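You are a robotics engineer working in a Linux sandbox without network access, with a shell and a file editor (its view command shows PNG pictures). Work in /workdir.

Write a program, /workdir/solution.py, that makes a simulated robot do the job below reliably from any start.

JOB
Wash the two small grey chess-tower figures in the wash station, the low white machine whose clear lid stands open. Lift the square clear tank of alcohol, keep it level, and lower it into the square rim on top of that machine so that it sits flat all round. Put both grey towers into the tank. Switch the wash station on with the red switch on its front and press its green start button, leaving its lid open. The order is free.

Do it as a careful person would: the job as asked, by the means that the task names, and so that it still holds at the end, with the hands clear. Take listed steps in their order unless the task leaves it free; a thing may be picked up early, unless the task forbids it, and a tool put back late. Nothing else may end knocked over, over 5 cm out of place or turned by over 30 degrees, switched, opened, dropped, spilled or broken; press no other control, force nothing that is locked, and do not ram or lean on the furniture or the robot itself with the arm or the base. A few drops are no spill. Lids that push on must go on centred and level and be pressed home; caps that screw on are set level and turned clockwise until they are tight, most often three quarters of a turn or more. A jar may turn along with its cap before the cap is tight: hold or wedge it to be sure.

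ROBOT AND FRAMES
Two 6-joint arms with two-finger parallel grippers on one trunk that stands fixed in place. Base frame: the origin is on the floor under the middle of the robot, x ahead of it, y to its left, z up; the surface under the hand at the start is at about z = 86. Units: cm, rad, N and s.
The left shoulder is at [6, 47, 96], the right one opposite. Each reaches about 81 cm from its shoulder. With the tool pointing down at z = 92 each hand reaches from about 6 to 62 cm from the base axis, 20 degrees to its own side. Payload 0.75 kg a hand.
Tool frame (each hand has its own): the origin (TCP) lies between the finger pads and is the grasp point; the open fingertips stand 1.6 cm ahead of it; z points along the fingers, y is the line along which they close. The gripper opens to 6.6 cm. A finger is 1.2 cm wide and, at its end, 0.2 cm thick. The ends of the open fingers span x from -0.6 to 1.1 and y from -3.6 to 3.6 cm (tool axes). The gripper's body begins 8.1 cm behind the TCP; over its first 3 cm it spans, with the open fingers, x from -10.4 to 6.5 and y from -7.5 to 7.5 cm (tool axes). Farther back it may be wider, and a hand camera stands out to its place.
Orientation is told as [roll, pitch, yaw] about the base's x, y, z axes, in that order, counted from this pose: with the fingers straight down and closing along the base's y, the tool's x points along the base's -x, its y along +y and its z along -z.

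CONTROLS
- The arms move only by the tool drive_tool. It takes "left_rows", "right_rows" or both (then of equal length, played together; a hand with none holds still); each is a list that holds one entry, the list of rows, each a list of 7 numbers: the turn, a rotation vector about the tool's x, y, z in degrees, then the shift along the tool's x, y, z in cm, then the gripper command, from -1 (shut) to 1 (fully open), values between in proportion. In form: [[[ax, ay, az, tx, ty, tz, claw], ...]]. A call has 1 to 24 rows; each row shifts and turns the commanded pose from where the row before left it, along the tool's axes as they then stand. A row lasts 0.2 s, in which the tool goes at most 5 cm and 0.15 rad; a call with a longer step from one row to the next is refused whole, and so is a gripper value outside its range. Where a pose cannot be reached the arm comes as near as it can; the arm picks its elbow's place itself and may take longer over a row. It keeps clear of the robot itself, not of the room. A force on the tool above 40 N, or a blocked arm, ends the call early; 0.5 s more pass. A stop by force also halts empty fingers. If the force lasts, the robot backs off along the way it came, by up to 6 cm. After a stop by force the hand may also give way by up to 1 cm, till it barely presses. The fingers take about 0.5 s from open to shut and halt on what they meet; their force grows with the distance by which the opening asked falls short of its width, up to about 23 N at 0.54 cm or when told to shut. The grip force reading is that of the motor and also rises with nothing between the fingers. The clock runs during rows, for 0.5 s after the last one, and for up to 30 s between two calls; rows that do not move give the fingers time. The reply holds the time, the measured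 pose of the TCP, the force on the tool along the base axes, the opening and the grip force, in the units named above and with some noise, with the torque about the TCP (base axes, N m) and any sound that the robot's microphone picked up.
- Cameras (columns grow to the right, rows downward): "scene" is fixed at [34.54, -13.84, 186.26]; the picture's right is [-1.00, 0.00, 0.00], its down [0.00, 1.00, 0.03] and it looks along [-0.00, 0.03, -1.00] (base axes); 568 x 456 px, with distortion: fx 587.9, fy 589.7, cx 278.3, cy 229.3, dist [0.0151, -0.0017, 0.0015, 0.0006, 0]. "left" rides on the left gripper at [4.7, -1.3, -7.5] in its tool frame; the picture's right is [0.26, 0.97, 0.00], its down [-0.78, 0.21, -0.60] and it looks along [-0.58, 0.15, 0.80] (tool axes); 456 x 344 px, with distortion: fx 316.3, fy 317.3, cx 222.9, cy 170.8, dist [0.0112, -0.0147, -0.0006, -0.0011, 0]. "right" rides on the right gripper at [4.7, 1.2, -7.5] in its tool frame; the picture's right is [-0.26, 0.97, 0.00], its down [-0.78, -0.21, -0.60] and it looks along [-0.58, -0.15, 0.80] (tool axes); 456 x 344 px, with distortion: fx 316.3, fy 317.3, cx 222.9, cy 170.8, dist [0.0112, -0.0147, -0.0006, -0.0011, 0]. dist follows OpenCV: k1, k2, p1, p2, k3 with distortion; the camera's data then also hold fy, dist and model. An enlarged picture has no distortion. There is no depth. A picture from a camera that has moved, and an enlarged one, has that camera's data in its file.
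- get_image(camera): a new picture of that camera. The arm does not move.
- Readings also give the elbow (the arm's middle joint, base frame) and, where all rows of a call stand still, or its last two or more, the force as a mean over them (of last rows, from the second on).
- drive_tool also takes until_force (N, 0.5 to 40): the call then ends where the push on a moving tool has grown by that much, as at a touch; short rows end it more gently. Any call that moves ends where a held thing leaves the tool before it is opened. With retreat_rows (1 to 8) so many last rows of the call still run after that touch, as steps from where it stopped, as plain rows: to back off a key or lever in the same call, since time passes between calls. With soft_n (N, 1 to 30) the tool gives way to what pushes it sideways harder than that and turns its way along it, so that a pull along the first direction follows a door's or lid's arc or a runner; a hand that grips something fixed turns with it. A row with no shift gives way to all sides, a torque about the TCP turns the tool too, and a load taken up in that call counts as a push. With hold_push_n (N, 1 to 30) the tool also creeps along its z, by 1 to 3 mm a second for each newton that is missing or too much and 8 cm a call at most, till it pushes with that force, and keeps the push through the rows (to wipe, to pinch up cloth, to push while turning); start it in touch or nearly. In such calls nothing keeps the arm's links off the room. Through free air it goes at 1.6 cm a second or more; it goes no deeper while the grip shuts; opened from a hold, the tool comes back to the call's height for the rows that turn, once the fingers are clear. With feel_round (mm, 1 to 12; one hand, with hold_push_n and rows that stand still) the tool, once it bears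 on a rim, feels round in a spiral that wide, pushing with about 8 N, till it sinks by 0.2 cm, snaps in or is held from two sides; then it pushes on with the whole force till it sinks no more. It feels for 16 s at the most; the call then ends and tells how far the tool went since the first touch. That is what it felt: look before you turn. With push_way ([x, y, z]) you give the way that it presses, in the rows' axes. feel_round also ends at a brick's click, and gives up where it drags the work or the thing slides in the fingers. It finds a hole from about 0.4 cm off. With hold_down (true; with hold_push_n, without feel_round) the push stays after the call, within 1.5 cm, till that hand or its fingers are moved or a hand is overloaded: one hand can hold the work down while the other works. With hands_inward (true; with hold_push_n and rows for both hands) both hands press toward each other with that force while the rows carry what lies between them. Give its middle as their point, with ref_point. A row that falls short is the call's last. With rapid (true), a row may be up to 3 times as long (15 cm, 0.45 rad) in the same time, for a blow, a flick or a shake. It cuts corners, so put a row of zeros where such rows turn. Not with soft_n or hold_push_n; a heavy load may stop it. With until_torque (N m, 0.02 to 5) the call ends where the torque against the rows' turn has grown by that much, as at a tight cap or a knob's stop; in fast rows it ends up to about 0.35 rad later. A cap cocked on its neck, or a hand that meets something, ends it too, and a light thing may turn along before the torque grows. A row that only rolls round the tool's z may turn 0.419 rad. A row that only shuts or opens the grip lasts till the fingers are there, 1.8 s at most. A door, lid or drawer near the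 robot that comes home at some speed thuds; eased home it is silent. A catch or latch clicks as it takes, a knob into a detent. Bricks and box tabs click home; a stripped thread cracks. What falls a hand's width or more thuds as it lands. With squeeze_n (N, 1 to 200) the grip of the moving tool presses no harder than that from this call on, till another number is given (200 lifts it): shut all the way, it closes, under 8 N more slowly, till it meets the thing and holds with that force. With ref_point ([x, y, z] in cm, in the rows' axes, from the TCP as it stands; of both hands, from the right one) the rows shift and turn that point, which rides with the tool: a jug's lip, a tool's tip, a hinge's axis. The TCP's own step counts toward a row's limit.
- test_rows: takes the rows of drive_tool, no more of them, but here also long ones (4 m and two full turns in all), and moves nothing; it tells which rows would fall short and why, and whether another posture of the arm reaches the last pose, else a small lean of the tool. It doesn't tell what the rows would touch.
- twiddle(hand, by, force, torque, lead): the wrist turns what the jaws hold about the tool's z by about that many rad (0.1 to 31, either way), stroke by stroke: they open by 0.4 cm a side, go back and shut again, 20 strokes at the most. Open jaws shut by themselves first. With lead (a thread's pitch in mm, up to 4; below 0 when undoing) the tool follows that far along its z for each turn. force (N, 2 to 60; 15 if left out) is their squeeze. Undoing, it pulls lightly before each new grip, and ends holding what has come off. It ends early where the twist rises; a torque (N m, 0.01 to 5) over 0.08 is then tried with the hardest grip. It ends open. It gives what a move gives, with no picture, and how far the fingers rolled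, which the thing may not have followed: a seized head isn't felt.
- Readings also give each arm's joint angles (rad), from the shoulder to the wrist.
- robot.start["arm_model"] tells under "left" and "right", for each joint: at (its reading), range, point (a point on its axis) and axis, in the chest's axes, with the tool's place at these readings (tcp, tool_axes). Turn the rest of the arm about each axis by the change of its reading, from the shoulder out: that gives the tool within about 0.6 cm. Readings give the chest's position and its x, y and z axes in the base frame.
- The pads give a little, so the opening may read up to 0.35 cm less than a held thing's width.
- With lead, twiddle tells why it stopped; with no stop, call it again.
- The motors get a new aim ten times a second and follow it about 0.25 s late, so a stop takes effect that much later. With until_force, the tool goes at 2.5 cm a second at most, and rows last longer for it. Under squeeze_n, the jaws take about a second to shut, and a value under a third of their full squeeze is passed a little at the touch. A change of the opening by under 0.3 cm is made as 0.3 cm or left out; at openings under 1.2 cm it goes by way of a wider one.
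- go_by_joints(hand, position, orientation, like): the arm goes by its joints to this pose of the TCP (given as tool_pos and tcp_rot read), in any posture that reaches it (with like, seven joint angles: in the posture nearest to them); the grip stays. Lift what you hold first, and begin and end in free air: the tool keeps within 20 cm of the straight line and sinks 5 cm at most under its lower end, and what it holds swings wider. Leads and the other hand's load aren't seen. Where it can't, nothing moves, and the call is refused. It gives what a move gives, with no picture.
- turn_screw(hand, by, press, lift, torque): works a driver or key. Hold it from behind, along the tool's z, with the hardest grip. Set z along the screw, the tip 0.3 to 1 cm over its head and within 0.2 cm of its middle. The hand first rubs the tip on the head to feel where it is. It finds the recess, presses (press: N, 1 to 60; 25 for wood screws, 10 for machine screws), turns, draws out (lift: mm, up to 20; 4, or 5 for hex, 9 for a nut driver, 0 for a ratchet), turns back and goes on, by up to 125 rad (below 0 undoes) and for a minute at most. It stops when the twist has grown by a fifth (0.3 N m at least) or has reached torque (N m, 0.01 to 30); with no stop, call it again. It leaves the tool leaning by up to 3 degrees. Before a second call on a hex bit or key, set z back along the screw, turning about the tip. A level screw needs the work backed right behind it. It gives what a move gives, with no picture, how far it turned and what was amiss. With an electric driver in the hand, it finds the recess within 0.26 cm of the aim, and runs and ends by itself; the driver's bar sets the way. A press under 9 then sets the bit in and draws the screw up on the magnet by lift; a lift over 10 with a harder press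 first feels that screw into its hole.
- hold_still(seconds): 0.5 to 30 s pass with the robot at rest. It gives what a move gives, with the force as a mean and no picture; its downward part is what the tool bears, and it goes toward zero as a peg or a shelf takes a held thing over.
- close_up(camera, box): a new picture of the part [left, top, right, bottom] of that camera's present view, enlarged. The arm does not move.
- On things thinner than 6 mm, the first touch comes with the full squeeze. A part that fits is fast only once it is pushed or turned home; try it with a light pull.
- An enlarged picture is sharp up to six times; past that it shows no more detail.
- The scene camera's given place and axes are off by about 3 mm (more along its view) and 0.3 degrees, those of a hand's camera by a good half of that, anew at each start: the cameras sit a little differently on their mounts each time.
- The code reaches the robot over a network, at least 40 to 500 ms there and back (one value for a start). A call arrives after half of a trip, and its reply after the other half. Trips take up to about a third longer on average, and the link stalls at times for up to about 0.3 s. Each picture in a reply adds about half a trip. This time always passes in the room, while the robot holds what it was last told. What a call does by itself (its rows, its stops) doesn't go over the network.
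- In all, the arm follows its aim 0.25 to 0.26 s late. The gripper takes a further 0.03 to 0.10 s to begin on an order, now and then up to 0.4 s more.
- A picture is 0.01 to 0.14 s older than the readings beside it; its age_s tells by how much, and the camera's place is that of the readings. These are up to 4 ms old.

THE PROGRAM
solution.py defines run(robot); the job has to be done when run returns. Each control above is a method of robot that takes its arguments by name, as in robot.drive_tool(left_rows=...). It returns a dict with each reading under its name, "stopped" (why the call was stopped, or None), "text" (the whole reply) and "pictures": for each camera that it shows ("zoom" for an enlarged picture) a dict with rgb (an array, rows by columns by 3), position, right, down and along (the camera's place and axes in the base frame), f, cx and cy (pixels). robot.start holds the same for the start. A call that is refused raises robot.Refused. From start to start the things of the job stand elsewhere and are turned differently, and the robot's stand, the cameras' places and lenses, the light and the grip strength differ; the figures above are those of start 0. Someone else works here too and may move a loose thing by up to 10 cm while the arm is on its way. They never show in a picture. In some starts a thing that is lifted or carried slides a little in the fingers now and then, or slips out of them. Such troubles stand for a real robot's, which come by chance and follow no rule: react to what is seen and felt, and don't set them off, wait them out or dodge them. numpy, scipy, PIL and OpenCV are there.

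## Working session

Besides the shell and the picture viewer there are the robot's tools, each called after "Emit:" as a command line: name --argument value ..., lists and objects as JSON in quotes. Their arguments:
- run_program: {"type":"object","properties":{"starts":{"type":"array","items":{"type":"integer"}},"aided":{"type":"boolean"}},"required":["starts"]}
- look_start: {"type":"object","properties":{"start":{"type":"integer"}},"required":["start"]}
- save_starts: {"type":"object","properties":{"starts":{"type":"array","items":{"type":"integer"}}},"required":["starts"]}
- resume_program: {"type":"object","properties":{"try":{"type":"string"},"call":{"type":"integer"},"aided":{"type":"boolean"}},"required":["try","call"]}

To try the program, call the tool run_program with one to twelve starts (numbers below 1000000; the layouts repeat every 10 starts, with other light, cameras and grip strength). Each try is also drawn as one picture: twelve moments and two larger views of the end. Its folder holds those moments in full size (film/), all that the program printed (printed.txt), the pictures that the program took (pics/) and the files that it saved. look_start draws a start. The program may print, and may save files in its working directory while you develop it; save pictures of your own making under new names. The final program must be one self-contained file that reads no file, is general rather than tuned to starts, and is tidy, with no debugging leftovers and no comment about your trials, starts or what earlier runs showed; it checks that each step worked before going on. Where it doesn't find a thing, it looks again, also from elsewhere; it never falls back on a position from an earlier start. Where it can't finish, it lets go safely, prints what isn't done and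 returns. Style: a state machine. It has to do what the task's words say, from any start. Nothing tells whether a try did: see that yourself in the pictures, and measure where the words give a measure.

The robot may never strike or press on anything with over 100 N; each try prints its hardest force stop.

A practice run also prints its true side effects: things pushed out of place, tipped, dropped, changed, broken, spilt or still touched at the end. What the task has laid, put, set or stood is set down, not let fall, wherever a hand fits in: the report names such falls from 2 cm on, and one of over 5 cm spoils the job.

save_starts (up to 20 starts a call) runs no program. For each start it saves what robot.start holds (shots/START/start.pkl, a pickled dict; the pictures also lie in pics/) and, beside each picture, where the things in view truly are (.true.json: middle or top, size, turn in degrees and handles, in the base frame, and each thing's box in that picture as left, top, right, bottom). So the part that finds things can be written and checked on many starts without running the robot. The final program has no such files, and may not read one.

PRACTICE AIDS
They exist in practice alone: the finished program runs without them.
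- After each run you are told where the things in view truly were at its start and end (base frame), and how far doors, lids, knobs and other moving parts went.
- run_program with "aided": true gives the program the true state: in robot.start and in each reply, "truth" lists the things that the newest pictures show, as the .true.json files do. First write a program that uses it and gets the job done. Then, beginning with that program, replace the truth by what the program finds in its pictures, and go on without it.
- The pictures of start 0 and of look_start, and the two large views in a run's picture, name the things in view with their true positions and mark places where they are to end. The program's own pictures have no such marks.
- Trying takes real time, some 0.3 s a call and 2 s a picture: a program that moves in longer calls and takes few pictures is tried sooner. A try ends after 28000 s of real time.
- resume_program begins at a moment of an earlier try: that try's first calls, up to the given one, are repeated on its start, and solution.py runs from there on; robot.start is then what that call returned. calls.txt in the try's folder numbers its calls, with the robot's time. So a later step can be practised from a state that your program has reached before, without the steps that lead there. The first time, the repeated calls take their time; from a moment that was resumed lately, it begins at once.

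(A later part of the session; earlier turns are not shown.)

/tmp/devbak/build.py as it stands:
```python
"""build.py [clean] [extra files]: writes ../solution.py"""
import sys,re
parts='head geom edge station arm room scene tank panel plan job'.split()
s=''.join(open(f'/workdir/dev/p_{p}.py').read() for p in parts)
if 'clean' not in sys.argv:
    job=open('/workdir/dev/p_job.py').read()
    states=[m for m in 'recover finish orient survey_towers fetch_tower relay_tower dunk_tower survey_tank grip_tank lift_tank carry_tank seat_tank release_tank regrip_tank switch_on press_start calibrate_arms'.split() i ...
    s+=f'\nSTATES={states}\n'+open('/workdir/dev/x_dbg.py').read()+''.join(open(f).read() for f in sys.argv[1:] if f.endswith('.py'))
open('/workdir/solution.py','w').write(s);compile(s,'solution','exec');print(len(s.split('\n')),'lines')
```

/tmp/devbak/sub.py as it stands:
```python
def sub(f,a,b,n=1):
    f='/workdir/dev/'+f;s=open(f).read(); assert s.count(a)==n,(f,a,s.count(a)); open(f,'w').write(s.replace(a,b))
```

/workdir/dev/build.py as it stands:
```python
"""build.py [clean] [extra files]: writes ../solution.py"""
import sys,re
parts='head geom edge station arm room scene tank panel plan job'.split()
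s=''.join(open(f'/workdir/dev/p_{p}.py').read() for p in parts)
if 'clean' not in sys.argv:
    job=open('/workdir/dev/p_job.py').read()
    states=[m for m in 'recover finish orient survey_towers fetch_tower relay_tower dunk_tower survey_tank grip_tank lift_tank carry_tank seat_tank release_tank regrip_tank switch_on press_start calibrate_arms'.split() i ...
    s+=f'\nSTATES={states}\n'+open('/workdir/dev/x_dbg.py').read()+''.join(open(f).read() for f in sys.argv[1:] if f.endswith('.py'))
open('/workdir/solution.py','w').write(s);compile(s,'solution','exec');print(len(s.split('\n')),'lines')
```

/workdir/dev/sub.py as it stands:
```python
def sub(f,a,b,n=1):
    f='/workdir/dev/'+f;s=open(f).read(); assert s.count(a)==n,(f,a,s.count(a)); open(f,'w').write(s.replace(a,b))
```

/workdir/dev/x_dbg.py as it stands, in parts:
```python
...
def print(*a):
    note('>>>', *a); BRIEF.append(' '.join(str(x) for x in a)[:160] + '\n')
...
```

```bash
cd /workdir/dev; python - <<'E'
from sub import sub
sub('build.py',"open('/workdir/solution.py','w')","else: s=s.replace('        self.sights = sights\\n','')\nopen('/workdir/solution.py','w')")
E
python build.py clean; grep -c "self.sights" ../solution.py; md5sum ../solution.py; cp ../solution.py v1_clean.py
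```

```text
1850 lines
0
8b5770ab767d6402bf9ab8f27dca74bf  ../solution.py
```

Emit:
run_program --starts '[1000,1001,1002,1003,1004,1005,1006,1007,1008,1009]'

```text
start 1000: the program ran to its end; ended at 285 s after 151 calls; force stops 0; side effects: none; picture: runs/038_start1000/film.png
truly, at the start (base frame, cm): wash tank middle [47.0, -29.0, 91.0], turned 180.0 degrees; wash station tank seat top [51.0, -8.0, 92.0], turned -90.0 degrees; sticky tower figure middle [32.7, 16.0, 88.6], turned 27.0 degrees; washed tower figure middle [37.3, 6.9, 88.6], turned -24.0 degrees; wash station power switch middle [39.4, 0.4, 89.1], slid to 0.0 (shut 0.0, open 1.4); wash station start button middle [39.8, -15.9, 89.1], slid to -0.0 (shut 0.0, open 0.3); uv chamber power switch middle [38.7, 38.9, 89.1], slid to 0.0 (shut 0.0, open 1.4); uv chamber lid middle [49.9, 30.0, 101.7], turned to -0.0 degrees (shut 0.0, open 92.0); wash station middle [51.0, -8.0, 89.6], turned -90.0 degrees; uv chamber middle [50.0, 30.0, 96.0], turned -90.0 degrees; resin printer power switch middle [39.1, -42.1, 89.1], slid to 0.0 (shut 0.0, open 1.4); uv chamber start button middle [39.1, 21.6, 89.1], slid to -0.0 (shut 0.0, open 0.3); resin printer lid middle [50.9, -50.5, 108.3], turned to -0.0 degrees (shut 0.0, open 92.0); model car body middle [36.0, 75.0, 88.0], turned -90.0 degrees; wash station lid middle [68.8, -8.0, 102.9], turned to 92.0 degrees (shut 0.0, open 92.0); model car body middle [47.0, 75.0, 88.0], turned -90.0 degrees
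truly, at the end (base frame, cm): wash tank middle [50.8, -8.2, 97.0], turned -90.0 degrees; wash station tank seat top [51.0, -8.0, 92.0], turned -90.0 degrees; sticky tower figure middle [50.3, -10.9, 97.2], turned 38.0 degrees; washed tower figure middle [50.0, -6.1, 97.2], turned 36.0 degrees; wash station power switch middle [39.4, -1.0, 89.1], slid to 1.4 (shut 0.0, open 1.4); wash station start button middle [39.8, -15.9, 89.1], slid to -0.0 (shut 0.0, open 0.3); resin printer power switch middle [39.1, -42.1, 89.1], slid to 0.0 (shut 0.0, open 1.4); uv chamber lid middle [49.9, 30.0, 101.7], turned to -0.0 degrees (shut 0.0, open 92.0); uv chamber start button middle [39.1, 21.6, 89.1], slid to -0.0 (shut 0.0, open 0.3); resin printer lid middle [50.9, -50.5, 108.3], turned to -0.0 degrees (shut 0.0, open 92.0); uv chamber middle [50.0, 30.0, 96.0], turned -90.0 degrees; resin printer middle [51.0, -55.0, 101.0], turned -90.0 degrees; resin printer print button middle [39.6, -67.4, 89.1], slid to -0.0 (shut 0.0, open 0.3)
truly, parts that move: wash station power switch slides from 0 (shut) to 14 (open) mm: 0 at the start, 0 to 14 on the way, 14 at the end; wash station start button slides from 0 (shut) to 3 (open) mm: -0 at the start, -0 to 3 on the way, -0 at the end; uv chamber power switch slides from 0 (shut) to 14 (open) mm: 0 at the start, 0 to 0 on the way, 0 at the end; uv chamber lid turns from 0 (shut) to 92 (open) degrees: -0 at the start, -0 to -0 on the way, -0 at the end; resin printer power switch slides from 0 (shut) to 14 (open) mm: 0 at the start, 0 to 0 on the way, 0 at the end; uv chamber start button slides from 0 (shut) to 3 (open) mm: -0 at the start, -0 to -0 on the way, -0 at the end; resin printer lid turns from 0 (shut) to 92 (open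) degrees: -0 at the start, -0 to -0 on the way, -0 at the end; wash station lid turns from 0 (shut) to 92 (open) degrees: 92 at the start, 92 to 92 on the way, 92 at the end
The job is done.

start 1001: the program ran to its end; ended at 320 s after 137 calls; force stops 0; side effects: none; picture: runs/038_start1001/film.png
truly, at the start (base frame, cm): wash tank middle [47.0, -29.0, 91.0], turned 180.0 degrees; wash station tank seat top [51.0, -8.0, 92.0], turned -90.0 degrees; sticky tower figure middle [34.6, 5.7, 88.6], turned 50.0 degrees; washed tower figure middle [48.7, 15.4, 88.6], turned 1.0 degrees; wash station power switch middle [39.4, 0.4, 89.1], slid to 0.0 (shut 0.0, open 1.4); wash station start button middle [39.8, -15.9, 89.1], slid to -0.0 (shut 0.0, open 0.3); uv chamber start button middle [39.1, 21.6, 89.1], slid to -0.0 (shut 0.0, open 0.3); wash station middle [51.0, -8.0, 89.6], turned -90.0 degrees; uv chamber lid middle [49.9, 30.0, 101.7], turned to -0.0 degrees (shut 0.0, open 92.0); resin printer power switch middle [39.1, -42.1, 89.1], slid to 0.0 (shut 0.0, open 1.4); resin printer lid middle [50.9, -50.5, 108.3], turned to -0.0 degrees (shut 0.0, open 92.0); uv chamber middle [50.0, 30.0, 96.0], turned -90.0 degrees; wash station lid middle [68.8, -8.0, 102.9], turned to 92.0 degrees (shut 0.0, open 92.0); uv chamber power switch middle [38.7, 38.9, 89.1], slid to 0.0 (shut 0.0, open 1.4)
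truly, at the end (base frame, cm): wash tank middle [50.8, -8.2, 97.0], turned -90.0 degrees; sticky tower figure middle [50.8, -5.7, 97.2], turned 68.0 degrees; washed tower figure middle [50.5, -11.0, 97.2], turned 170.0 degrees; wash station power switch middle [39.4, -1.0, 89.1], slid to 1.4 (shut 0.0, open 1.4); wash station start button middle [39.8, -15.9, 89.1], slid to -0.0 (shut 0.0, open 0.3); uv chamber power switch middle [38.7, 38.9, 89.1], slid to 0.0 (shut 0.0, open 1.4); resin printer power switch middle [39.1, -42.1, 89.1], slid to 0.0 (shut 0.0, open 1.4); uv chamber lid middle [49.9, 30.0, 101.7], turned to -0.0 degrees (shut 0.0, open 92.0); uv chamber start button middle [39.1, 21.6, 89.1], slid to -0.0 (shut 0.0, open 0.3); resin printer lid middle [50.9, -50.5, 108.3], turned to -0.0 degrees (shut 0.0, open 92.0); uv chamber middle [50.0, 30.0, 96.0], turned -90.0 degrees; resin printer middle [51.0, -55.0, 101.0], turned -90.0 degrees; resin printer print button middle [39.6, -67.4, 89.1], slid to -0.0 (shut 0.0, open 0.3)
truly, parts that move: wash station power switch slides from 0 (shut) to 14 (open) mm: 0 at the start, 0 to 14 on the way, 14 at the end; wash station start button slides from 0 (shut) to 3 (open) mm: -0 at the start, -0 to 3 on the way, -0 at the end; uv chamber start button slides from 0 (shut) to 3 (open) mm: -0 at the start, -0 to -0 on the way, -0 at the end; uv chamber lid turns from 0 (shut) to 92 (open) degrees: -0 at the start, -0 to -0 on the way, -0 at the end; resin printer power switch slides from 0 (shut) to 14 (open) mm: 0 at the start, 0 to 0 on the way, 0 at the end; resin printer lid turns from 0 (shut) to 92 (open) degrees: -0 at the start, -0 to -0 on the way, -0 at the end; wash station lid turns from 0 (shut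) to 92 (open) degrees: 92 at the start, 92 to 92 on the way, 92 at the end; uv chamber power switch slides from 0 (shut) to 14 (open) mm: 0 at the start, 0 to 0 on the way, 0 at the end
The job is done.

start 1002: the program ran to its end; ended at 285 s after 148 calls; force stops 0; side effects: none; picture: runs/038_start1002/film.png
truly, at the start (base frame, cm): wash tank middle [47.0, -29.0, 91.0], turned 180.0 degrees; wash station tank seat top [51.0, -8.0, 92.0], turned -90.0 degrees; sticky tower figure middle [35.9, -6.7, 88.6], turned 8.0 degrees; washed tower figure middle [37.0, 14.6, 88.6], turned 70.0 degrees; wash station power switch middle [39.4, 0.4, 89.1], slid to 0.0 (shut 0.0, open 1.4); wash station start button middle [39.8, -15.9, 89.1], slid to -0.0 (shut 0.0, open 0.3); resin printer power switch middle [39.1, -42.1, 89.1], slid to 0.0 (shut 0.0, open 1.4); resin printer lid middle [50.9, -50.5, 108.3], turned to -0.0 degrees (shut 0.0, open 92.0); uv chamber start button middle [39.1, 21.6, 89.1], slid to -0.0 (shut 0.0, open 0.3); uv chamber lid middle [49.9, 30.0, 101.7], turned to -0.0 degrees (shut 0.0, open 92.0); wash station middle [51.0, -8.0, 89.6], turned -90.0 degrees; uv chamber middle [50.0, 30.0, 96.0], turned -90.0 degrees; resin printer middle [51.0, -55.0, 101.0], turned -90.0 degrees; uv chamber power switch middle [38.7, 38.9, 89.1], slid to 0.0 (shut 0.0, open 1.4); wash station lid middle [68.8, -8.0, 102.9], turned to 92.0 degrees (shut 0.0, open 92.0)
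truly, at the end (base frame, cm): wash tank middle [50.8, -8.1, 97.0], turned -90.0 degrees; sticky tower figure middle [51.1, -6.1, 97.2], turned 97.0 degrees; washed tower figure middle [50.6, -10.9, 97.2], turned 44.0 degrees; wash station power switch middle [39.4, -1.0, 89.1], slid to 1.4 (shut 0.0, open 1.4); wash station start button middle [39.8, -15.9, 89.1], slid to -0.0 (shut 0.0, open 0.3); uv chamber power switch middle [38.7, 38.9, 89.1], slid to 0.0 (shut 0.0, open 1.4); resin printer power switch middle [39.1, -42.1, 89.1], slid to 0.0 (shut 0.0, open 1.4); uv chamber lid middle [49.9, 30.0, 101.7], turned to -0.0 degrees (shut 0.0, open 92.0); uv chamber start button middle [39.1, 21.6, 89.1], slid to -0.0 (shut 0.0, open 0.3); resin printer lid middle [50.9, -50.5, 108.3], turned to -0.0 degrees (shut 0.0, open 92.0); uv chamber middle [50.0, 30.0, 96.0], turned -90.0 degrees; resin printer middle [51.0, -55.0, 101.0], turned -90.0 degrees; resin printer print button middle [39.6, -67.4, 89.1], slid to -0.0 (shut 0.0, open 0.3)
truly, parts that move: wash station power switch slides from 0 (shut) to 14 (open) mm: 0 at the start, 0 to 14 on the way, 14 at the end; wash station start button slides from 0 (shut) to 3 (open) mm: -0 at the start, -0 to 3 on the way, -0 at the end; resin printer power switch slides from 0 (shut) to 14 (open) mm: 0 at the start, 0 to 0 on the way, 0 at the end; resin printer lid turns from 0 (shut) to 92 (open) degrees: -0 at the start, -0 to -0 on the way, -0 at the end; uv chamber start button slides from 0 (shut) to 3 (open) mm: -0 at the start, -0 to -0 on the way, -0 at the end; uv chamber lid turns from 0 (shut) to 92 (open) degrees: -0 at the start, -0 to -0 on the way, -0 at the end; uv chamber power switch slides from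 0 (shut) to 14 (open) mm: 0 at the start, 0 to 0 on the way, 0 at the end; wash station lid turns from 0 (shut) to 92 (open) degrees: 92 at the start, 92 to 92 on the way, 92 at the end
fetch_tower: the tower is not where it was
The job is done.

start 1003: the program ran to its end; ended at 306 s after 143 calls; force stops 0; side effects: none; picture: runs/038_start1003/film.png
truly, at the start (base frame, cm): wash tank middle [42.0, -24.0, 91.0], turned 180.0 degrees; wash station tank seat top [46.0, -3.0, 92.0], turned -90.0 degrees; sticky tower figure middle [30.2, 4.6, 88.6], turned -42.0 degrees; washed tower figure middle [41.9, 11.9, 88.6], turned 66.0 degrees; wash station power switch middle [34.4, 5.4, 89.1], slid to 0.0 (shut 0.0, open 1.4); wash station start button middle [34.8, -10.9, 89.1], slid to -0.0 (shut 0.0, open 0.3); uv chamber start button middle [34.1, 26.6, 89.1], slid to -0.0 (shut 0.0, open 0.3); resin printer power switch middle [34.1, -37.1, 89.1], slid to 0.0 (shut 0.0, open 1.4); resin printer lid middle [45.9, -45.5, 108.3], turned to -0.0 degrees (shut 0.0, open 92.0); uv chamber lid middle [44.9, 35.0, 101.7], turned to -0.0 degrees (shut 0.0, open 92.0); wash station middle [46.0, -3.0, 89.6], turned -90.0 degrees; uv chamber middle [45.0, 35.0, 96.0], turned -90.0 degrees; wash station lid middle [63.8, -3.0, 102.9], turned to 92.0 degrees (shut 0.0, open 92.0); resin printer middle [46.0, -50.0, 101.0], turned -90.0 degrees
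truly, at the end (base frame, cm): wash tank middle [45.8, -3.2, 97.0], turned -90.0 degrees; wash station tank seat top [46.0, -3.0, 92.0], turned -90.0 degrees; sticky tower figure middle [46.3, -1.8, 97.2], turned -27.0 degrees; washed tower figure middle [45.9, -6.8, 97.2], turned 129.0 degrees; wash station power switch middle [34.4, 4.0, 89.1], slid to 1.4 (shut 0.0, open 1.4); wash station start button middle [34.8, -10.9, 89.1], slid to -0.0 (shut 0.0, open 0.3); resin printer power switch middle [34.1, -37.1, 89.1], slid to 0.0 (shut 0.0, open 1.4); uv chamber lid middle [44.9, 35.0, 101.7], turned to -0.0 degrees (shut 0.0, open 92.0); resin printer lid middle [45.9, -45.5, 108.3], turned to -0.0 degrees (shut 0.0, open 92.0); uv chamber start button middle [34.1, 26.6, 89.1], slid to -0.0 (shut 0.0, open 0.3); uv chamber middle [45.0, 35.0, 96.0], turned -90.0 degrees; resin printer middle [46.0, -50.0, 101.0], turned -90.0 degrees
truly, parts that move: wash station power switch slides from 0 (shut) to 14 (open) mm: 0 at the start, 0 to 14 on the way, 14 at the end; wash station start button slides from 0 (shut) to 3 (open) mm: -0 at the start, -0 to 3 on the way, -0 at the end; uv chamber start button slides from 0 (shut) to 3 (open) mm: -0 at the start, -0 to -0 on the way, -0 at the end; resin printer power switch slides from 0 (shut) to 14 (open) mm: 0 at the start, 0 to 0 on the way, 0 at the end; resin printer lid turns from 0 (shut) to 92 (open) degrees: -0 at the start, -0 to -0 on the way, -0 at the end; uv chamber lid turns from 0 (shut) to 92 (open) degrees: -0 at the start, -0 to -0 on the way, -0 at the end; wash station lid turns from 0 (shut) to 92 (open) degrees: 92 at the start, 92 to 92 on the way, 92 at the end
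The job is done.

start 1004: the program ran to its end; ended at 284 s after 140 calls; force stops 0; side effects: none; picture: runs/038_start1004/film.png
truly, at the start (base frame, cm): wash tank middle [47.0, -29.0, 91.0], turned -180.0 degrees; wash station tank seat top [51.0, -8.0, 92.0], turned -90.0 degrees; sticky tower figure middle [31.9, -3.3, 88.6], turned -113.0 degrees; washed tower figure middle [51.8, 8.5, 88.6], turned 52.0 degrees; wash station power switch middle [39.4, 0.4, 89.1], slid to 0.0 (shut 0.0, open 1.4); wash station start button middle [39.8, -15.9, 89.1], slid to -0.0 (shut 0.0, open 0.3); uv chamber power switch middle [38.6, 38.9, 89.1], slid to 0.0 (shut 0.0, open 1.4); uv chamber lid middle [49.8, 30.0, 101.7], turned to -0.0 degrees (shut 0.0, open 92.0); resin printer power switch middle [39.1, -42.1, 89.1], slid to 0.0 (shut 0.0, open 1.4); wash station middle [51.0, -8.0, 89.6], turned -90.0 degrees; uv chamber middle [50.0, 30.0, 96.0], turned -90.0 degrees; resin printer lid middle [50.9, -50.5, 108.3], turned to -0.0 degrees (shut 0.0, open 92.0); model car body middle [36.0, 75.0, 88.0], turned -90.0 degrees; model car body middle [47.0, 75.0, 88.0], turned -90.0 degrees; wash station lid middle [68.8, -8.0, 102.9], turned to 92.0 degrees (shut 0.0, open 92.0)
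truly, at the end (base frame, cm): wash tank middle [50.8, -8.2, 97.0], turned -90.0 degrees; sticky tower figure middle [50.8, -6.3, 97.2], turned -87.0 degrees; washed tower figure middle [50.6, -11.3, 97.2], turned 39.0 degrees; wash station power switch middle [39.4, -1.0, 89.1], slid to 1.4 (shut 0.0, open 1.4); wash station start button middle [39.8, -15.9, 89.1], slid to -0.0 (shut 0.0, open 0.3); resin printer power switch middle [39.1, -42.1, 89.1], slid to 0.0 (shut 0.0, open 1.4); uv chamber lid middle [49.8, 30.0, 101.7], turned to -0.0 degrees (shut 0.0, open 92.0); resin printer lid middle [50.9, -50.5, 108.3], turned to -0.0 degrees (shut 0.0, open 92.0); uv chamber middle [50.0, 30.0, 96.0], turned -90.0 degrees; resin printer middle [51.0, -55.0, 101.0], turned -90.0 degrees
truly, parts that move: wash station power switch slides from 0 (shut) to 14 (open) mm: 0 at the start, 0 to 14 on the way, 14 at the end; wash station start button slides from 0 (shut) to 3 (open) mm: -0 at the start, -0 to 3 on the way, -0 at the end; uv chamber power switch slides from 0 (shut) to 14 (open) mm: 0 at the start, 0 to 0 on the way, 0 at the end; uv chamber lid turns from 0 (shut) to 92 (open) degrees: -0 at the start, -0 to -0 on the way, -0 at the end; resin printer power switch slides from 0 (shut) to 14 (open) mm: 0 at the start, 0 to 0 on the way, 0 at the end; resin printer lid turns from 0 (shut) to 92 (open) degrees: -0 at the start, -0 to -0 on the way, -0 at the end; wash station lid turns from 0 (shut) to 92 (open) degrees: 92 at the start, 92 to 92 on the way, 92 at the end; uv chamber start button slides from 0 (shut) to 3 (open) mm: -0 at the start, -0 to -0 on the way, -0 at the end
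The job is done.

start 1005: the program ran to its end; ended at 337 s after 166 calls; force stops 0; side effects: none; picture: runs/038_start1005/film.png
truly, at the start (base frame, cm): wash tank middle [42.0, -29.0, 91.0], turned 180.0 degrees; wash station tank seat top [46.0, -8.0, 92.0], turned -90.0 degrees; sticky tower figure middle [32.1, 10.8, 88.6], turned 142.0 degrees; washed tower figure middle [50.3, 10.4, 88.6], turned -18.0 degrees; wash station power switch middle [34.4, 0.4, 89.1], slid to 0.0 (shut 0.0, open 1.4); wash station start button middle [34.8, -15.9, 89.1], slid to -0.0 (shut 0.0, open 0.3); uv chamber lid middle [44.9, 30.0, 101.7], turned to -0.0 degrees (shut 0.0, open 92.0); uv chamber power switch middle [33.7, 38.9, 89.1], slid to 0.0 (shut 0.0, open 1.4); wash station middle [46.0, -8.0, 89.6], turned -90.0 degrees; resin printer power switch middle [34.1, -42.1, 89.1], slid to 0.0 (shut 0.0, open 1.4); uv chamber middle [45.0, 30.0, 96.0], turned -90.0 degrees; resin printer lid middle [45.9, -50.5, 108.3], turned to -0.0 degrees (shut 0.0, open 92.0); uv chamber start button middle [34.1, 21.6, 89.1], slid to -0.0 (shut 0.0, open 0.3); wash station lid middle [63.8, -8.0, 102.9], turned to 92.0 degrees (shut 0.0, open 92.0); model car body middle [31.0, 75.0, 88.0], turned -90.0 degrees; model car body middle [42.0, 75.0, 88.0], turned -90.0 degrees
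truly, at the end (base frame, cm): wash tank middle [45.8, -8.2, 97.0], turned -90.0 degrees; sticky tower figure middle [46.2, -6.3, 97.2], turned -20.0 degrees; washed tower figure middle [46.4, -11.0, 97.2], turned -72.0 degrees; wash station power switch middle [34.4, -1.0, 89.1], slid to 1.4 (shut 0.0, open 1.4); wash station start button middle [34.8, -15.9, 89.1], slid to -0.0 (shut 0.0, open 0.3); uv chamber power switch middle [33.7, 38.9, 89.1], slid to 0.0 (shut 0.0, open 1.4); uv chamber lid middle [44.9, 30.0, 101.7], turned to -0.0 degrees (shut 0.0, open 92.0); resin printer power switch middle [34.1, -42.1, 89.1], slid to 0.0 (shut 0.0, open 1.4); resin printer lid middle [45.9, -50.5, 108.3], turned to -0.0 degrees (shut 0.0, open 92.0); uv chamber start button middle [34.1, 21.6, 89.1], slid to -0.0 (shut 0.0, open 0.3); uv chamber middle [45.0, 30.0, 96.0], turned -90.0 degrees; resin printer middle [46.0, -55.0, 101.0], turned -90.0 degrees; resin printer print button middle [34.6, -67.4, 89.1], slid to -0.0 (shut 0.0, open 0.3); wash station middle [46.0, -8.0, 89.6], turned -90.0 degrees
truly, parts that move: wash station power switch slides from 0 (shut) to 14 (open) mm: 0 at the start, 0 to 14 on the way, 14 at the end; wash station start button slides from 0 (shut) to 3 (open) mm: -0 at the start, -0 to 3 on the way, -0 at the end; uv chamber lid turns from 0 (shut) to 92 (open) degrees: -0 at the start, -0 to -0 on the way, -0 at the end; uv chamber power switch slides from 0 (shut) to 14 (open) mm: 0 at the start, 0 to 0 on the way, 0 at the end; resin printer power switch slides from 0 (shut) to 14 (open) mm: 0 at the start, 0 to 0 on the way, 0 at the end; resin printer lid turns from 0 (shut) to 92 (open) degrees: -0 at the start, -0 to -0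 on the way, -0 at the end; uv chamber start button slides from 0 (shut) to 3 (open) mm: -0 at the start, -0 to -0 on the way, -0 at the end; wash station lid turns from 0 (shut) to 92 (open) degrees: 92 at the start, 92 to 92 on the way, 92 at the end
The job is done.

start 1006: the program ran to its end; ended at 347 s after 183 calls; force stops 1, the hardest at 40 N; side effects: none; picture: runs/038_start1006/film.png
truly, at the start (base frame, cm): wash tank middle [52.0, -34.0, 91.0], turned 180.0 degrees; wash station tank seat top [56.0, -13.0, 92.0], turned -90.0 degrees; sticky tower figure middle [42.4, 5.2, 88.6], turned 39.0 degrees; washed tower figure middle [56.3, 3.9, 88.6], turned 32.0 degrees; wash station power switch middle [44.4, -4.6, 89.1], slid to 0.0 (shut 0.0, open 1.4); wash station start button middle [44.8, -20.9, 89.1], slid to -0.0 (shut 0.0, open 0.3); uv chamber lid middle [54.9, 25.0, 101.7], turned to -0.0 degrees (shut 0.0, open 92.0); model car body middle [41.0, 70.0, 88.0], turned -90.0 degrees; wash station middle [56.0, -13.0, 89.6], turned -90.0 degrees; resin printer power switch middle [44.1, -47.1, 89.1], slid to 0.0 (shut 0.0, open 1.4); uv chamber middle [55.0, 25.0, 96.0], turned -90.0 degrees; model car body middle [52.0, 70.0, 88.0], turned -90.0 degrees; resin printer lid middle [55.9, -55.5, 108.3], turned to -0.0 degrees (shut 0.0, open 92.0)
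truly, at the end (base frame, cm): wash tank middle [55.8, -13.2, 97.0], turned -90.0 degrees; sticky tower figure middle [55.7, -10.4, 97.2], turned 66.0 degrees; washed tower figure middle [55.6, -15.5, 97.2], turned -19.0 degrees; wash station power switch middle [44.4, -6.0, 89.1], slid to 1.4 (shut 0.0, open 1.4); wash station start button middle [44.8, -20.9, 89.1], slid to -0.0 (shut 0.0, open 0.3); resin printer power switch middle [44.1, -47.1, 89.1], slid to 0.0 (shut 0.0, open 1.4); uv chamber lid middle [54.9, 25.0, 101.7], turned to -0.0 degrees (shut 0.0, open 92.0); resin printer lid middle [55.9, -55.5, 108.3], turned to -0.0 degrees (shut 0.0, open 92.0); uv chamber middle [55.0, 25.0, 96.0], turned -90.0 degrees
truly, parts that move: wash station power switch slides from 0 (shut) to 14 (open) mm: 0 at the start, 0 to 14 on the way, 14 at the end; wash station start button slides from 0 (shut) to 3 (open) mm: -0 at the start, -0 to 3 on the way, -0 at the end; uv chamber lid turns from 0 (shut) to 92 (open) degrees: -0 at the start, -0 to -0 on the way, -0 at the end; resin printer power switch slides from 0 (shut) to 14 (open) mm: 0 at the start, 0 to 0 on the way, 0 at the end; resin printer lid turns from 0 (shut) to 92 (open) degrees: -0 at the start, -0 to -0 on the way, -0 at the end; wash station lid turns from 0 (shut) to 92 (open) degrees: 92 at the start, 92 to 92 on the way, 92 at the end; uv chamber start button slides from 0 (shut) to 3 (open) mm: -0 at the start, -0 to -0 on the way, -0 at the end; second small spray bottle trigger turns from 0 (shut) to 20 (open) degrees: -0 at the start, -0 to -0 on the way, -0 at the end
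fetch_tower: the tower is not where it was
The job is done.

start 1007: the program ran to its end; ended at 274 s after 144 calls; force stops 0; side effects: none; picture: runs/038_start1007/film.png
truly, at the start (base frame, cm): wash tank middle [47.0, -29.0, 91.0], turned 180.0 degrees; wash station tank seat top [51.0, -8.0, 92.0], turned -90.0 degrees; sticky tower figure middle [32.0, -4.5, 88.6], turned -164.0 degrees; washed tower figure middle [36.0, 14.8, 88.6], turned 7.0 degrees; wash station power switch middle [39.4, 0.4, 89.1], slid to 0.0 (shut 0.0, open 1.4); wash station start button middle [39.8, -15.9, 89.1], slid to -0.0 (shut 0.0, open 0.3); uv chamber power switch middle [38.7, 38.9, 89.1], slid to 0.0 (shut 0.0, open 1.4); uv chamber lid middle [49.9, 30.0, 101.7], turned to -0.0 degrees (shut 0.0, open 92.0); resin printer power switch middle [39.1, -42.1, 89.1], slid to 0.0 (shut 0.0, open 1.4); wash station middle [51.0, -8.0, 89.6], turned -90.0 degrees; uv chamber middle [50.0, 30.0, 96.0], turned -90.0 degrees; resin printer lid middle [50.9, -50.5, 108.3], turned to -0.0 degrees (shut 0.0, open 92.0); uv chamber start button middle [39.1, 21.6, 89.1], slid to -0.0 (shut 0.0, open 0.3); model car body middle [36.0, 75.0, 88.0], turned -90.0 degrees; model car body middle [47.0, 75.0, 88.0], turned -90.0 degrees; wash station lid middle [68.8, -8.0, 102.9], turned to 92.0 degrees (shut 0.0, open 92.0)
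truly, at the end (base frame, cm): wash tank middle [50.8, -8.2, 97.0], turned -90.0 degrees; sticky tower figure middle [51.2, -6.1, 97.2], turned -143.0 degrees; washed tower figure middle [51.0, -10.5, 97.2], turned -18.0 degrees; wash station power switch middle [39.4, -1.0, 89.1], slid to 1.4 (shut 0.0, open 1.4); wash station start button middle [39.8, -15.9, 89.1], slid to -0.0 (shut 0.0, open 0.3); resin printer power switch middle [39.1, -42.1, 89.1], slid to 0.0 (shut 0.0, open 1.4); uv chamber lid middle [49.9, 30.0, 101.7], turned to -0.0 degrees (shut 0.0, open 92.0); uv chamber start button middle [39.1, 21.6, 89.1], slid to -0.0 (shut 0.0, open 0.3); resin printer lid middle [50.9, -50.5, 108.3], turned to -0.0 degrees (shut 0.0, open 92.0); uv chamber middle [50.0, 30.0, 96.0], turned -90.0 degrees; resin printer middle [51.0, -55.0, 101.0], turned -90.0 degrees; resin printer print button middle [39.6, -67.4, 89.1], slid to -0.0 (shut 0.0, open 0.3)
truly, parts that move: wash station power switch slides from 0 (shut) to 14 (open) mm: 0 at the start, 0 to 14 on the way, 14 at the end; wash station start button slides from 0 (shut) to 3 (open) mm: -0 at the start, -0 to 3 on the way, -0 at the end; uv chamber power switch slides from 0 (shut) to 14 (open) mm: 0 at the start, 0 to 0 on the way, 0 at the end; uv chamber lid turns from 0 (shut) to 92 (open) degrees: -0 at the start, -0 to -0 on the way, -0 at the end; resin printer power switch slides from 0 (shut) to 14 (open) mm: 0 at the start, 0 to 0 on the way, 0 at the end; resin printer lid turns from 0 (shut) to 92 (open) degrees: -0 at the start, -0 to -0 on the way, -0 at the end; uv chamber start button slides from 0 (shut) to 3 (open) mm: -0 at the start, -0 to -0 on the way, -0 at the end; wash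 station lid turns from 0 (shut) to 92 (open) degrees: 92 at the start, 92 to 92 on the way, 92 at the end
The job is done.

start 1008: the program ran to its end; ended at 347 s after 156 calls; force stops 1, the hardest at 40 N; side effects: none; picture: runs/038_start1008/film.png
truly, at the start (base frame, cm): wash tank middle [42.0, -29.0, 91.0], turned -180.0 degrees; wash station tank seat top [46.0, -8.0, 92.0], turned -90.0 degrees; sticky tower figure middle [28.2, 15.0, 88.6], turned 74.0 degrees; washed tower figure middle [56.3, 11.5, 88.6], turned 119.0 degrees; wash station power switch middle [34.4, 0.4, 89.1], slid to 0.0 (shut 0.0, open 1.4); wash station start button middle [34.8, -15.9, 89.1], slid to -0.0 (shut 0.0, open 0.3); uv chamber lid middle [44.8, 30.0, 101.7], turned to -0.0 degrees (shut 0.0, open 92.0); uv chamber power switch middle [33.6, 38.9, 89.1], slid to 0.0 (shut 0.0, open 1.4); resin printer power switch middle [34.1, -42.1, 89.1], slid to 0.0 (shut 0.0, open 1.4); resin printer lid middle [45.9, -50.5, 108.3], turned to -0.0 degrees (shut 0.0, open 92.0); wash station middle [46.0, -8.0, 89.6], turned -90.0 degrees; uv chamber middle [45.0, 30.0, 96.0], turned -90.0 degrees; uv chamber start button middle [34.1, 21.6, 89.1], slid to -0.0 (shut 0.0, open 0.3); model car body middle [31.0, 75.0, 88.0], turned -90.0 degrees; wash station lid middle [63.8, -8.0, 102.9], turned to 92.0 degrees (shut 0.0, open 92.0); model car body middle [42.0, 75.0, 88.0], turned -90.0 degrees
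truly, at the end (base frame, cm): wash tank middle [45.8, -8.2, 97.0], turned -90.0 degrees; sticky tower figure middle [45.5, -6.4, 97.2], turned 67.0 degrees; washed tower figure middle [45.8, -11.7, 97.2], turned 118.0 degrees; wash station power switch middle [34.4, -1.0, 89.1], slid to 1.4 (shut 0.0, open 1.4); wash station start button middle [34.9, -15.9, 89.1], slid to -0.0 (shut 0.0, open 0.3); resin printer power switch middle [34.1, -42.1, 89.1], slid to 0.0 (shut 0.0, open 1.4); uv chamber lid middle [44.8, 30.0, 101.7], turned to -0.0 degrees (shut 0.0, open 92.0); resin printer lid middle [45.9, -50.5, 108.3], turned to -0.0 degrees (shut 0.0, open 92.0); uv chamber start button middle [34.1, 21.6, 89.1], slid to -0.0 (shut 0.0, open 0.3); uv chamber middle [45.0, 30.0, 96.0], turned -90.0 degrees; resin printer middle [46.0, -55.0, 101.0], turned -90.0 degrees; resin printer print button middle [34.6, -67.4, 89.1], slid to -0.0 (shut 0.0, open 0.3); wash station middle [46.0, -8.0, 89.6], turned -90.0 degrees
truly, parts that move: wash station power switch slides from 0 (shut) to 14 (open) mm: 0 at the start, 0 to 14 on the way, 14 at the end; wash station start button slides from 0 (shut) to 3 (open) mm: -0 at the start, -0 to 3 on the way, -0 at the end; uv chamber lid turns from 0 (shut) to 92 (open) degrees: -0 at the start, -0 to -0 on the way, -0 at the end; uv chamber power switch slides from 0 (shut) to 14 (open) mm: 0 at the start, 0 to 0 on the way, 0 at the end; resin printer power switch slides from 0 (shut) to 14 (open) mm: 0 at the start, 0 to 0 on the way, 0 at the end; resin printer lid turns from 0 (shut) to 92 (open) degrees: -0 at the start, -0 to -0 on the way, -0 at the end; uv chamber start button slides from 0 (shut) to 3 (open)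 mm: -0 at the start, -0 to -0 on the way, -0 at the end; wash station lid turns from 0 (shut) to 92 (open) degrees: 92 at the start, 92 to 92 on the way, 92 at the end
The job is done.

start 1009: the program ran to its end; ended at 383 s after 192 calls; force stops 0; side effects: none; picture: runs/038_start1009/film.png
truly, at the start (base frame, cm): wash tank middle [47.0, -34.0, 91.0], turned 180.0 degrees; wash station tank seat top [51.0, -13.0, 92.0], turned -90.0 degrees; sticky tower figure middle [44.7, 10.4, 88.6], turned 75.0 degrees; washed tower figure middle [51.5, 2.5, 88.6], turned -69.0 degrees; wash station power switch middle [39.4, -4.6, 89.1], slid to 0.0 (shut 0.0, open 1.4); wash station start button middle [39.8, -20.9, 89.1], slid to -0.0 (shut 0.0, open 0.3); uv chamber power switch middle [38.7, 33.9, 89.1], slid to 0.0 (shut 0.0, open 1.4); uv chamber lid middle [49.9, 25.0, 101.7], turned to -0.0 degrees (shut 0.0, open 92.0); wash station middle [51.0, -13.0, 89.6], turned -90.0 degrees; model car body middle [36.0, 70.0, 88.0], turned -90.0 degrees; resin printer power switch middle [39.1, -47.1, 89.1], slid to 0.0 (shut 0.0, open 1.4); uv chamber middle [50.0, 25.0, 96.0], turned -90.0 degrees; model car body middle [47.0, 70.0, 88.0], turned -90.0 degrees; uv chamber start button middle [39.1, 16.6, 89.1], slid to -0.0 (shut 0.0, open 0.3); wash station lid middle [68.8, -13.0, 102.9], turned to 92.0 degrees (shut 0.0, open 92.0); resin printer lid middle [50.9, -55.5, 108.3], turned to -0.0 degrees (shut 0.0, open 92.0)
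truly, at the end (base frame, cm): wash tank middle [50.8, -13.2, 97.0], turned -90.0 degrees; sticky tower figure middle [51.0, -11.3, 97.2], turned -4.0 degrees; washed tower figure middle [50.9, -16.6, 97.2], turned -68.0 degrees; wash station power switch middle [39.4, -6.0, 89.1], slid to 1.4 (shut 0.0, open 1.4); wash station start button middle [39.8, -20.9, 89.1], slid to -0.0 (shut 0.0, open 0.3); resin printer power switch middle [39.1, -47.1, 89.1], slid to 0.0 (shut 0.0, open 1.4); uv chamber lid middle [49.9, 25.0, 101.7], turned to -0.0 degrees (shut 0.0, open 92.0); uv chamber start button middle [39.1, 16.6, 89.1], slid to -0.0 (shut 0.0, open 0.3); resin printer lid middle [50.9, -55.5, 108.3], turned to -0.0 degrees (shut 0.0, open 92.0); uv chamber middle [50.0, 25.0, 96.0], turned -90.0 degrees; resin printer middle [51.0, -60.0, 101.0], turned -90.0 degrees
truly, parts that move: wash station power switch slides from 0 (shut) to 14 (open) mm: 0 at the start, 0 to 14 on the way, 14 at the end; wash station start button slides from 0 (shut) to 3 (open) mm: -0 at the start, -0 to 3 on the way, -0 at the end; uv chamber power switch slides from 0 (shut) to 14 (open) mm: 0 at the start, 0 to 0 on the way, 0 at the end; uv chamber lid turns from 0 (shut) to 92 (open) degrees: -0 at the start, -0 to -0 on the way, -0 at the end; resin printer power switch slides from 0 (shut) to 14 (open) mm: 0 at the start, 0 to 0 on the way, 0 at the end; uv chamber start button slides from 0 (shut) to 3 (open) mm: -0 at the start, -0 to -0 on the way, -0 at the end; wash station lid turns from 0 (shut) to 92 (open) degrees: 92 at the start, 92 to 92 on the way, 92 at the end; resin printer lid turns from 0 (shut) to 92 (open) degrees: -0 at the start, -0 to -0 on the way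, -0 at the end
fetch_tower: the tower is not where it was
The job is done.
```

View /workdir/runs/038_start1006/film.png

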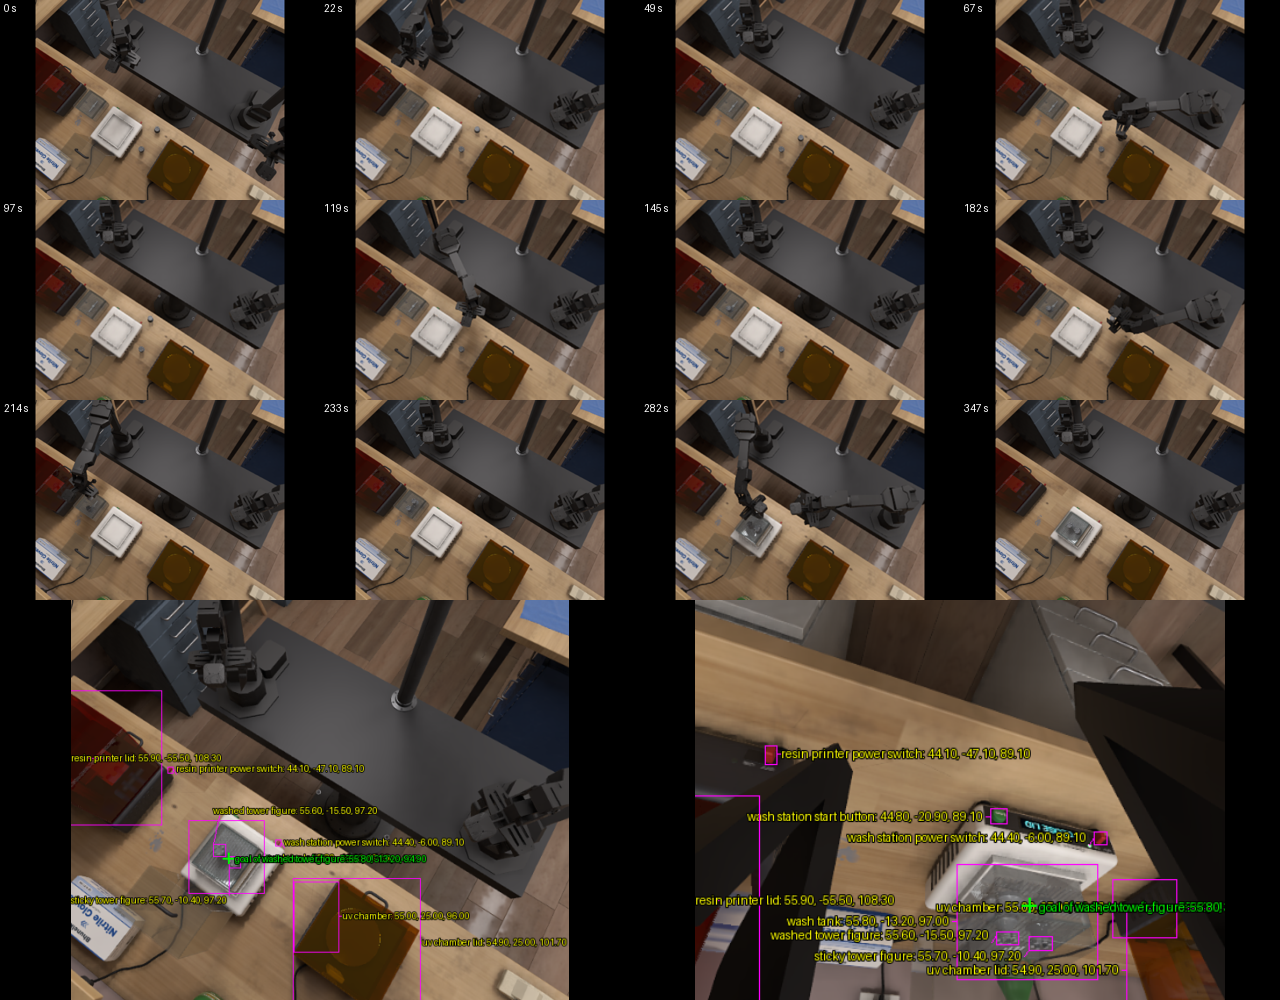

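```bash
cd /workdir/runs; ls 038_start1006 038_start1006/film; ls 038_start1006/pics | tail -6; for s in 1006 1008; do grep -n -i "stop" 038_start$s/calls.txt | cut -c1-220; wc -l 038_start$s/calls.txt; done; head -5 038_start1006/calls.txt | cut -c1-200
```

```text
038_start1006:
calls.txt
film
film.png
pics
printed.txt
solution.py

038_start1006/film:
00_0s.png
01_22s.png
02_49s.png
03_67s.png
04_97s.png
05_119s.png
06_145s.png
07_182s.png
08_214s.png
09_233s.png
10_282s.png
11_347s.png
195_right.json
195_right.png
198_right.json
198_right.png
211_right.json
211_right.png
183 038_start1006/calls.txt
156 038_start1008/calls.txt
1 1.9 s drive_tool
2 3.9 s drive_tool
3 4.1 s get_image
4 9.4 s drive_tool
5 9.6 s get_image
```

```bash
cd /workdir && md5sum solution.py dev/v1_clean.py && python -c "import ast;ast.parse(open('solution.py').read());print('parses')" && grep -nE "open\(|truth|pickle|imwrite|\.save\(|np\.load|json" solution.py | head; ls runs | tail -12; for d in runs/038_start100*; do echo "== $d"; cat $d/printed.txt | tail -12; done
```

```text
8b5770ab767d6402bf9ab8f27dca74bf  solution.py
8b5770ab767d6402bf9ab8f27dca74bf  dev/v1_clean.py
parses
037_start149
037_start159
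038_start1000
038_start1001
038_start1002
038_start1003
038_start1004
038_start1005
038_start1006
038_start1007
038_start1008
038_start1009
== runs/038_start1000
The job is done.
== runs/038_start1001
The job is done.
== runs/038_start1002
fetch_tower: the tower is not where it was
The job is done.
== runs/038_start1003
The job is done.
== runs/038_start1004
The job is done.
== runs/038_start1005
The job is done.
== runs/038_start1006
fetch_tower: the tower is not where it was
The job is done.
== runs/038_start1007
The job is done.
== runs/038_start1008
The job is done.
== runs/038_start1009
fetch_tower: the tower is not where it was
The job is done.
```

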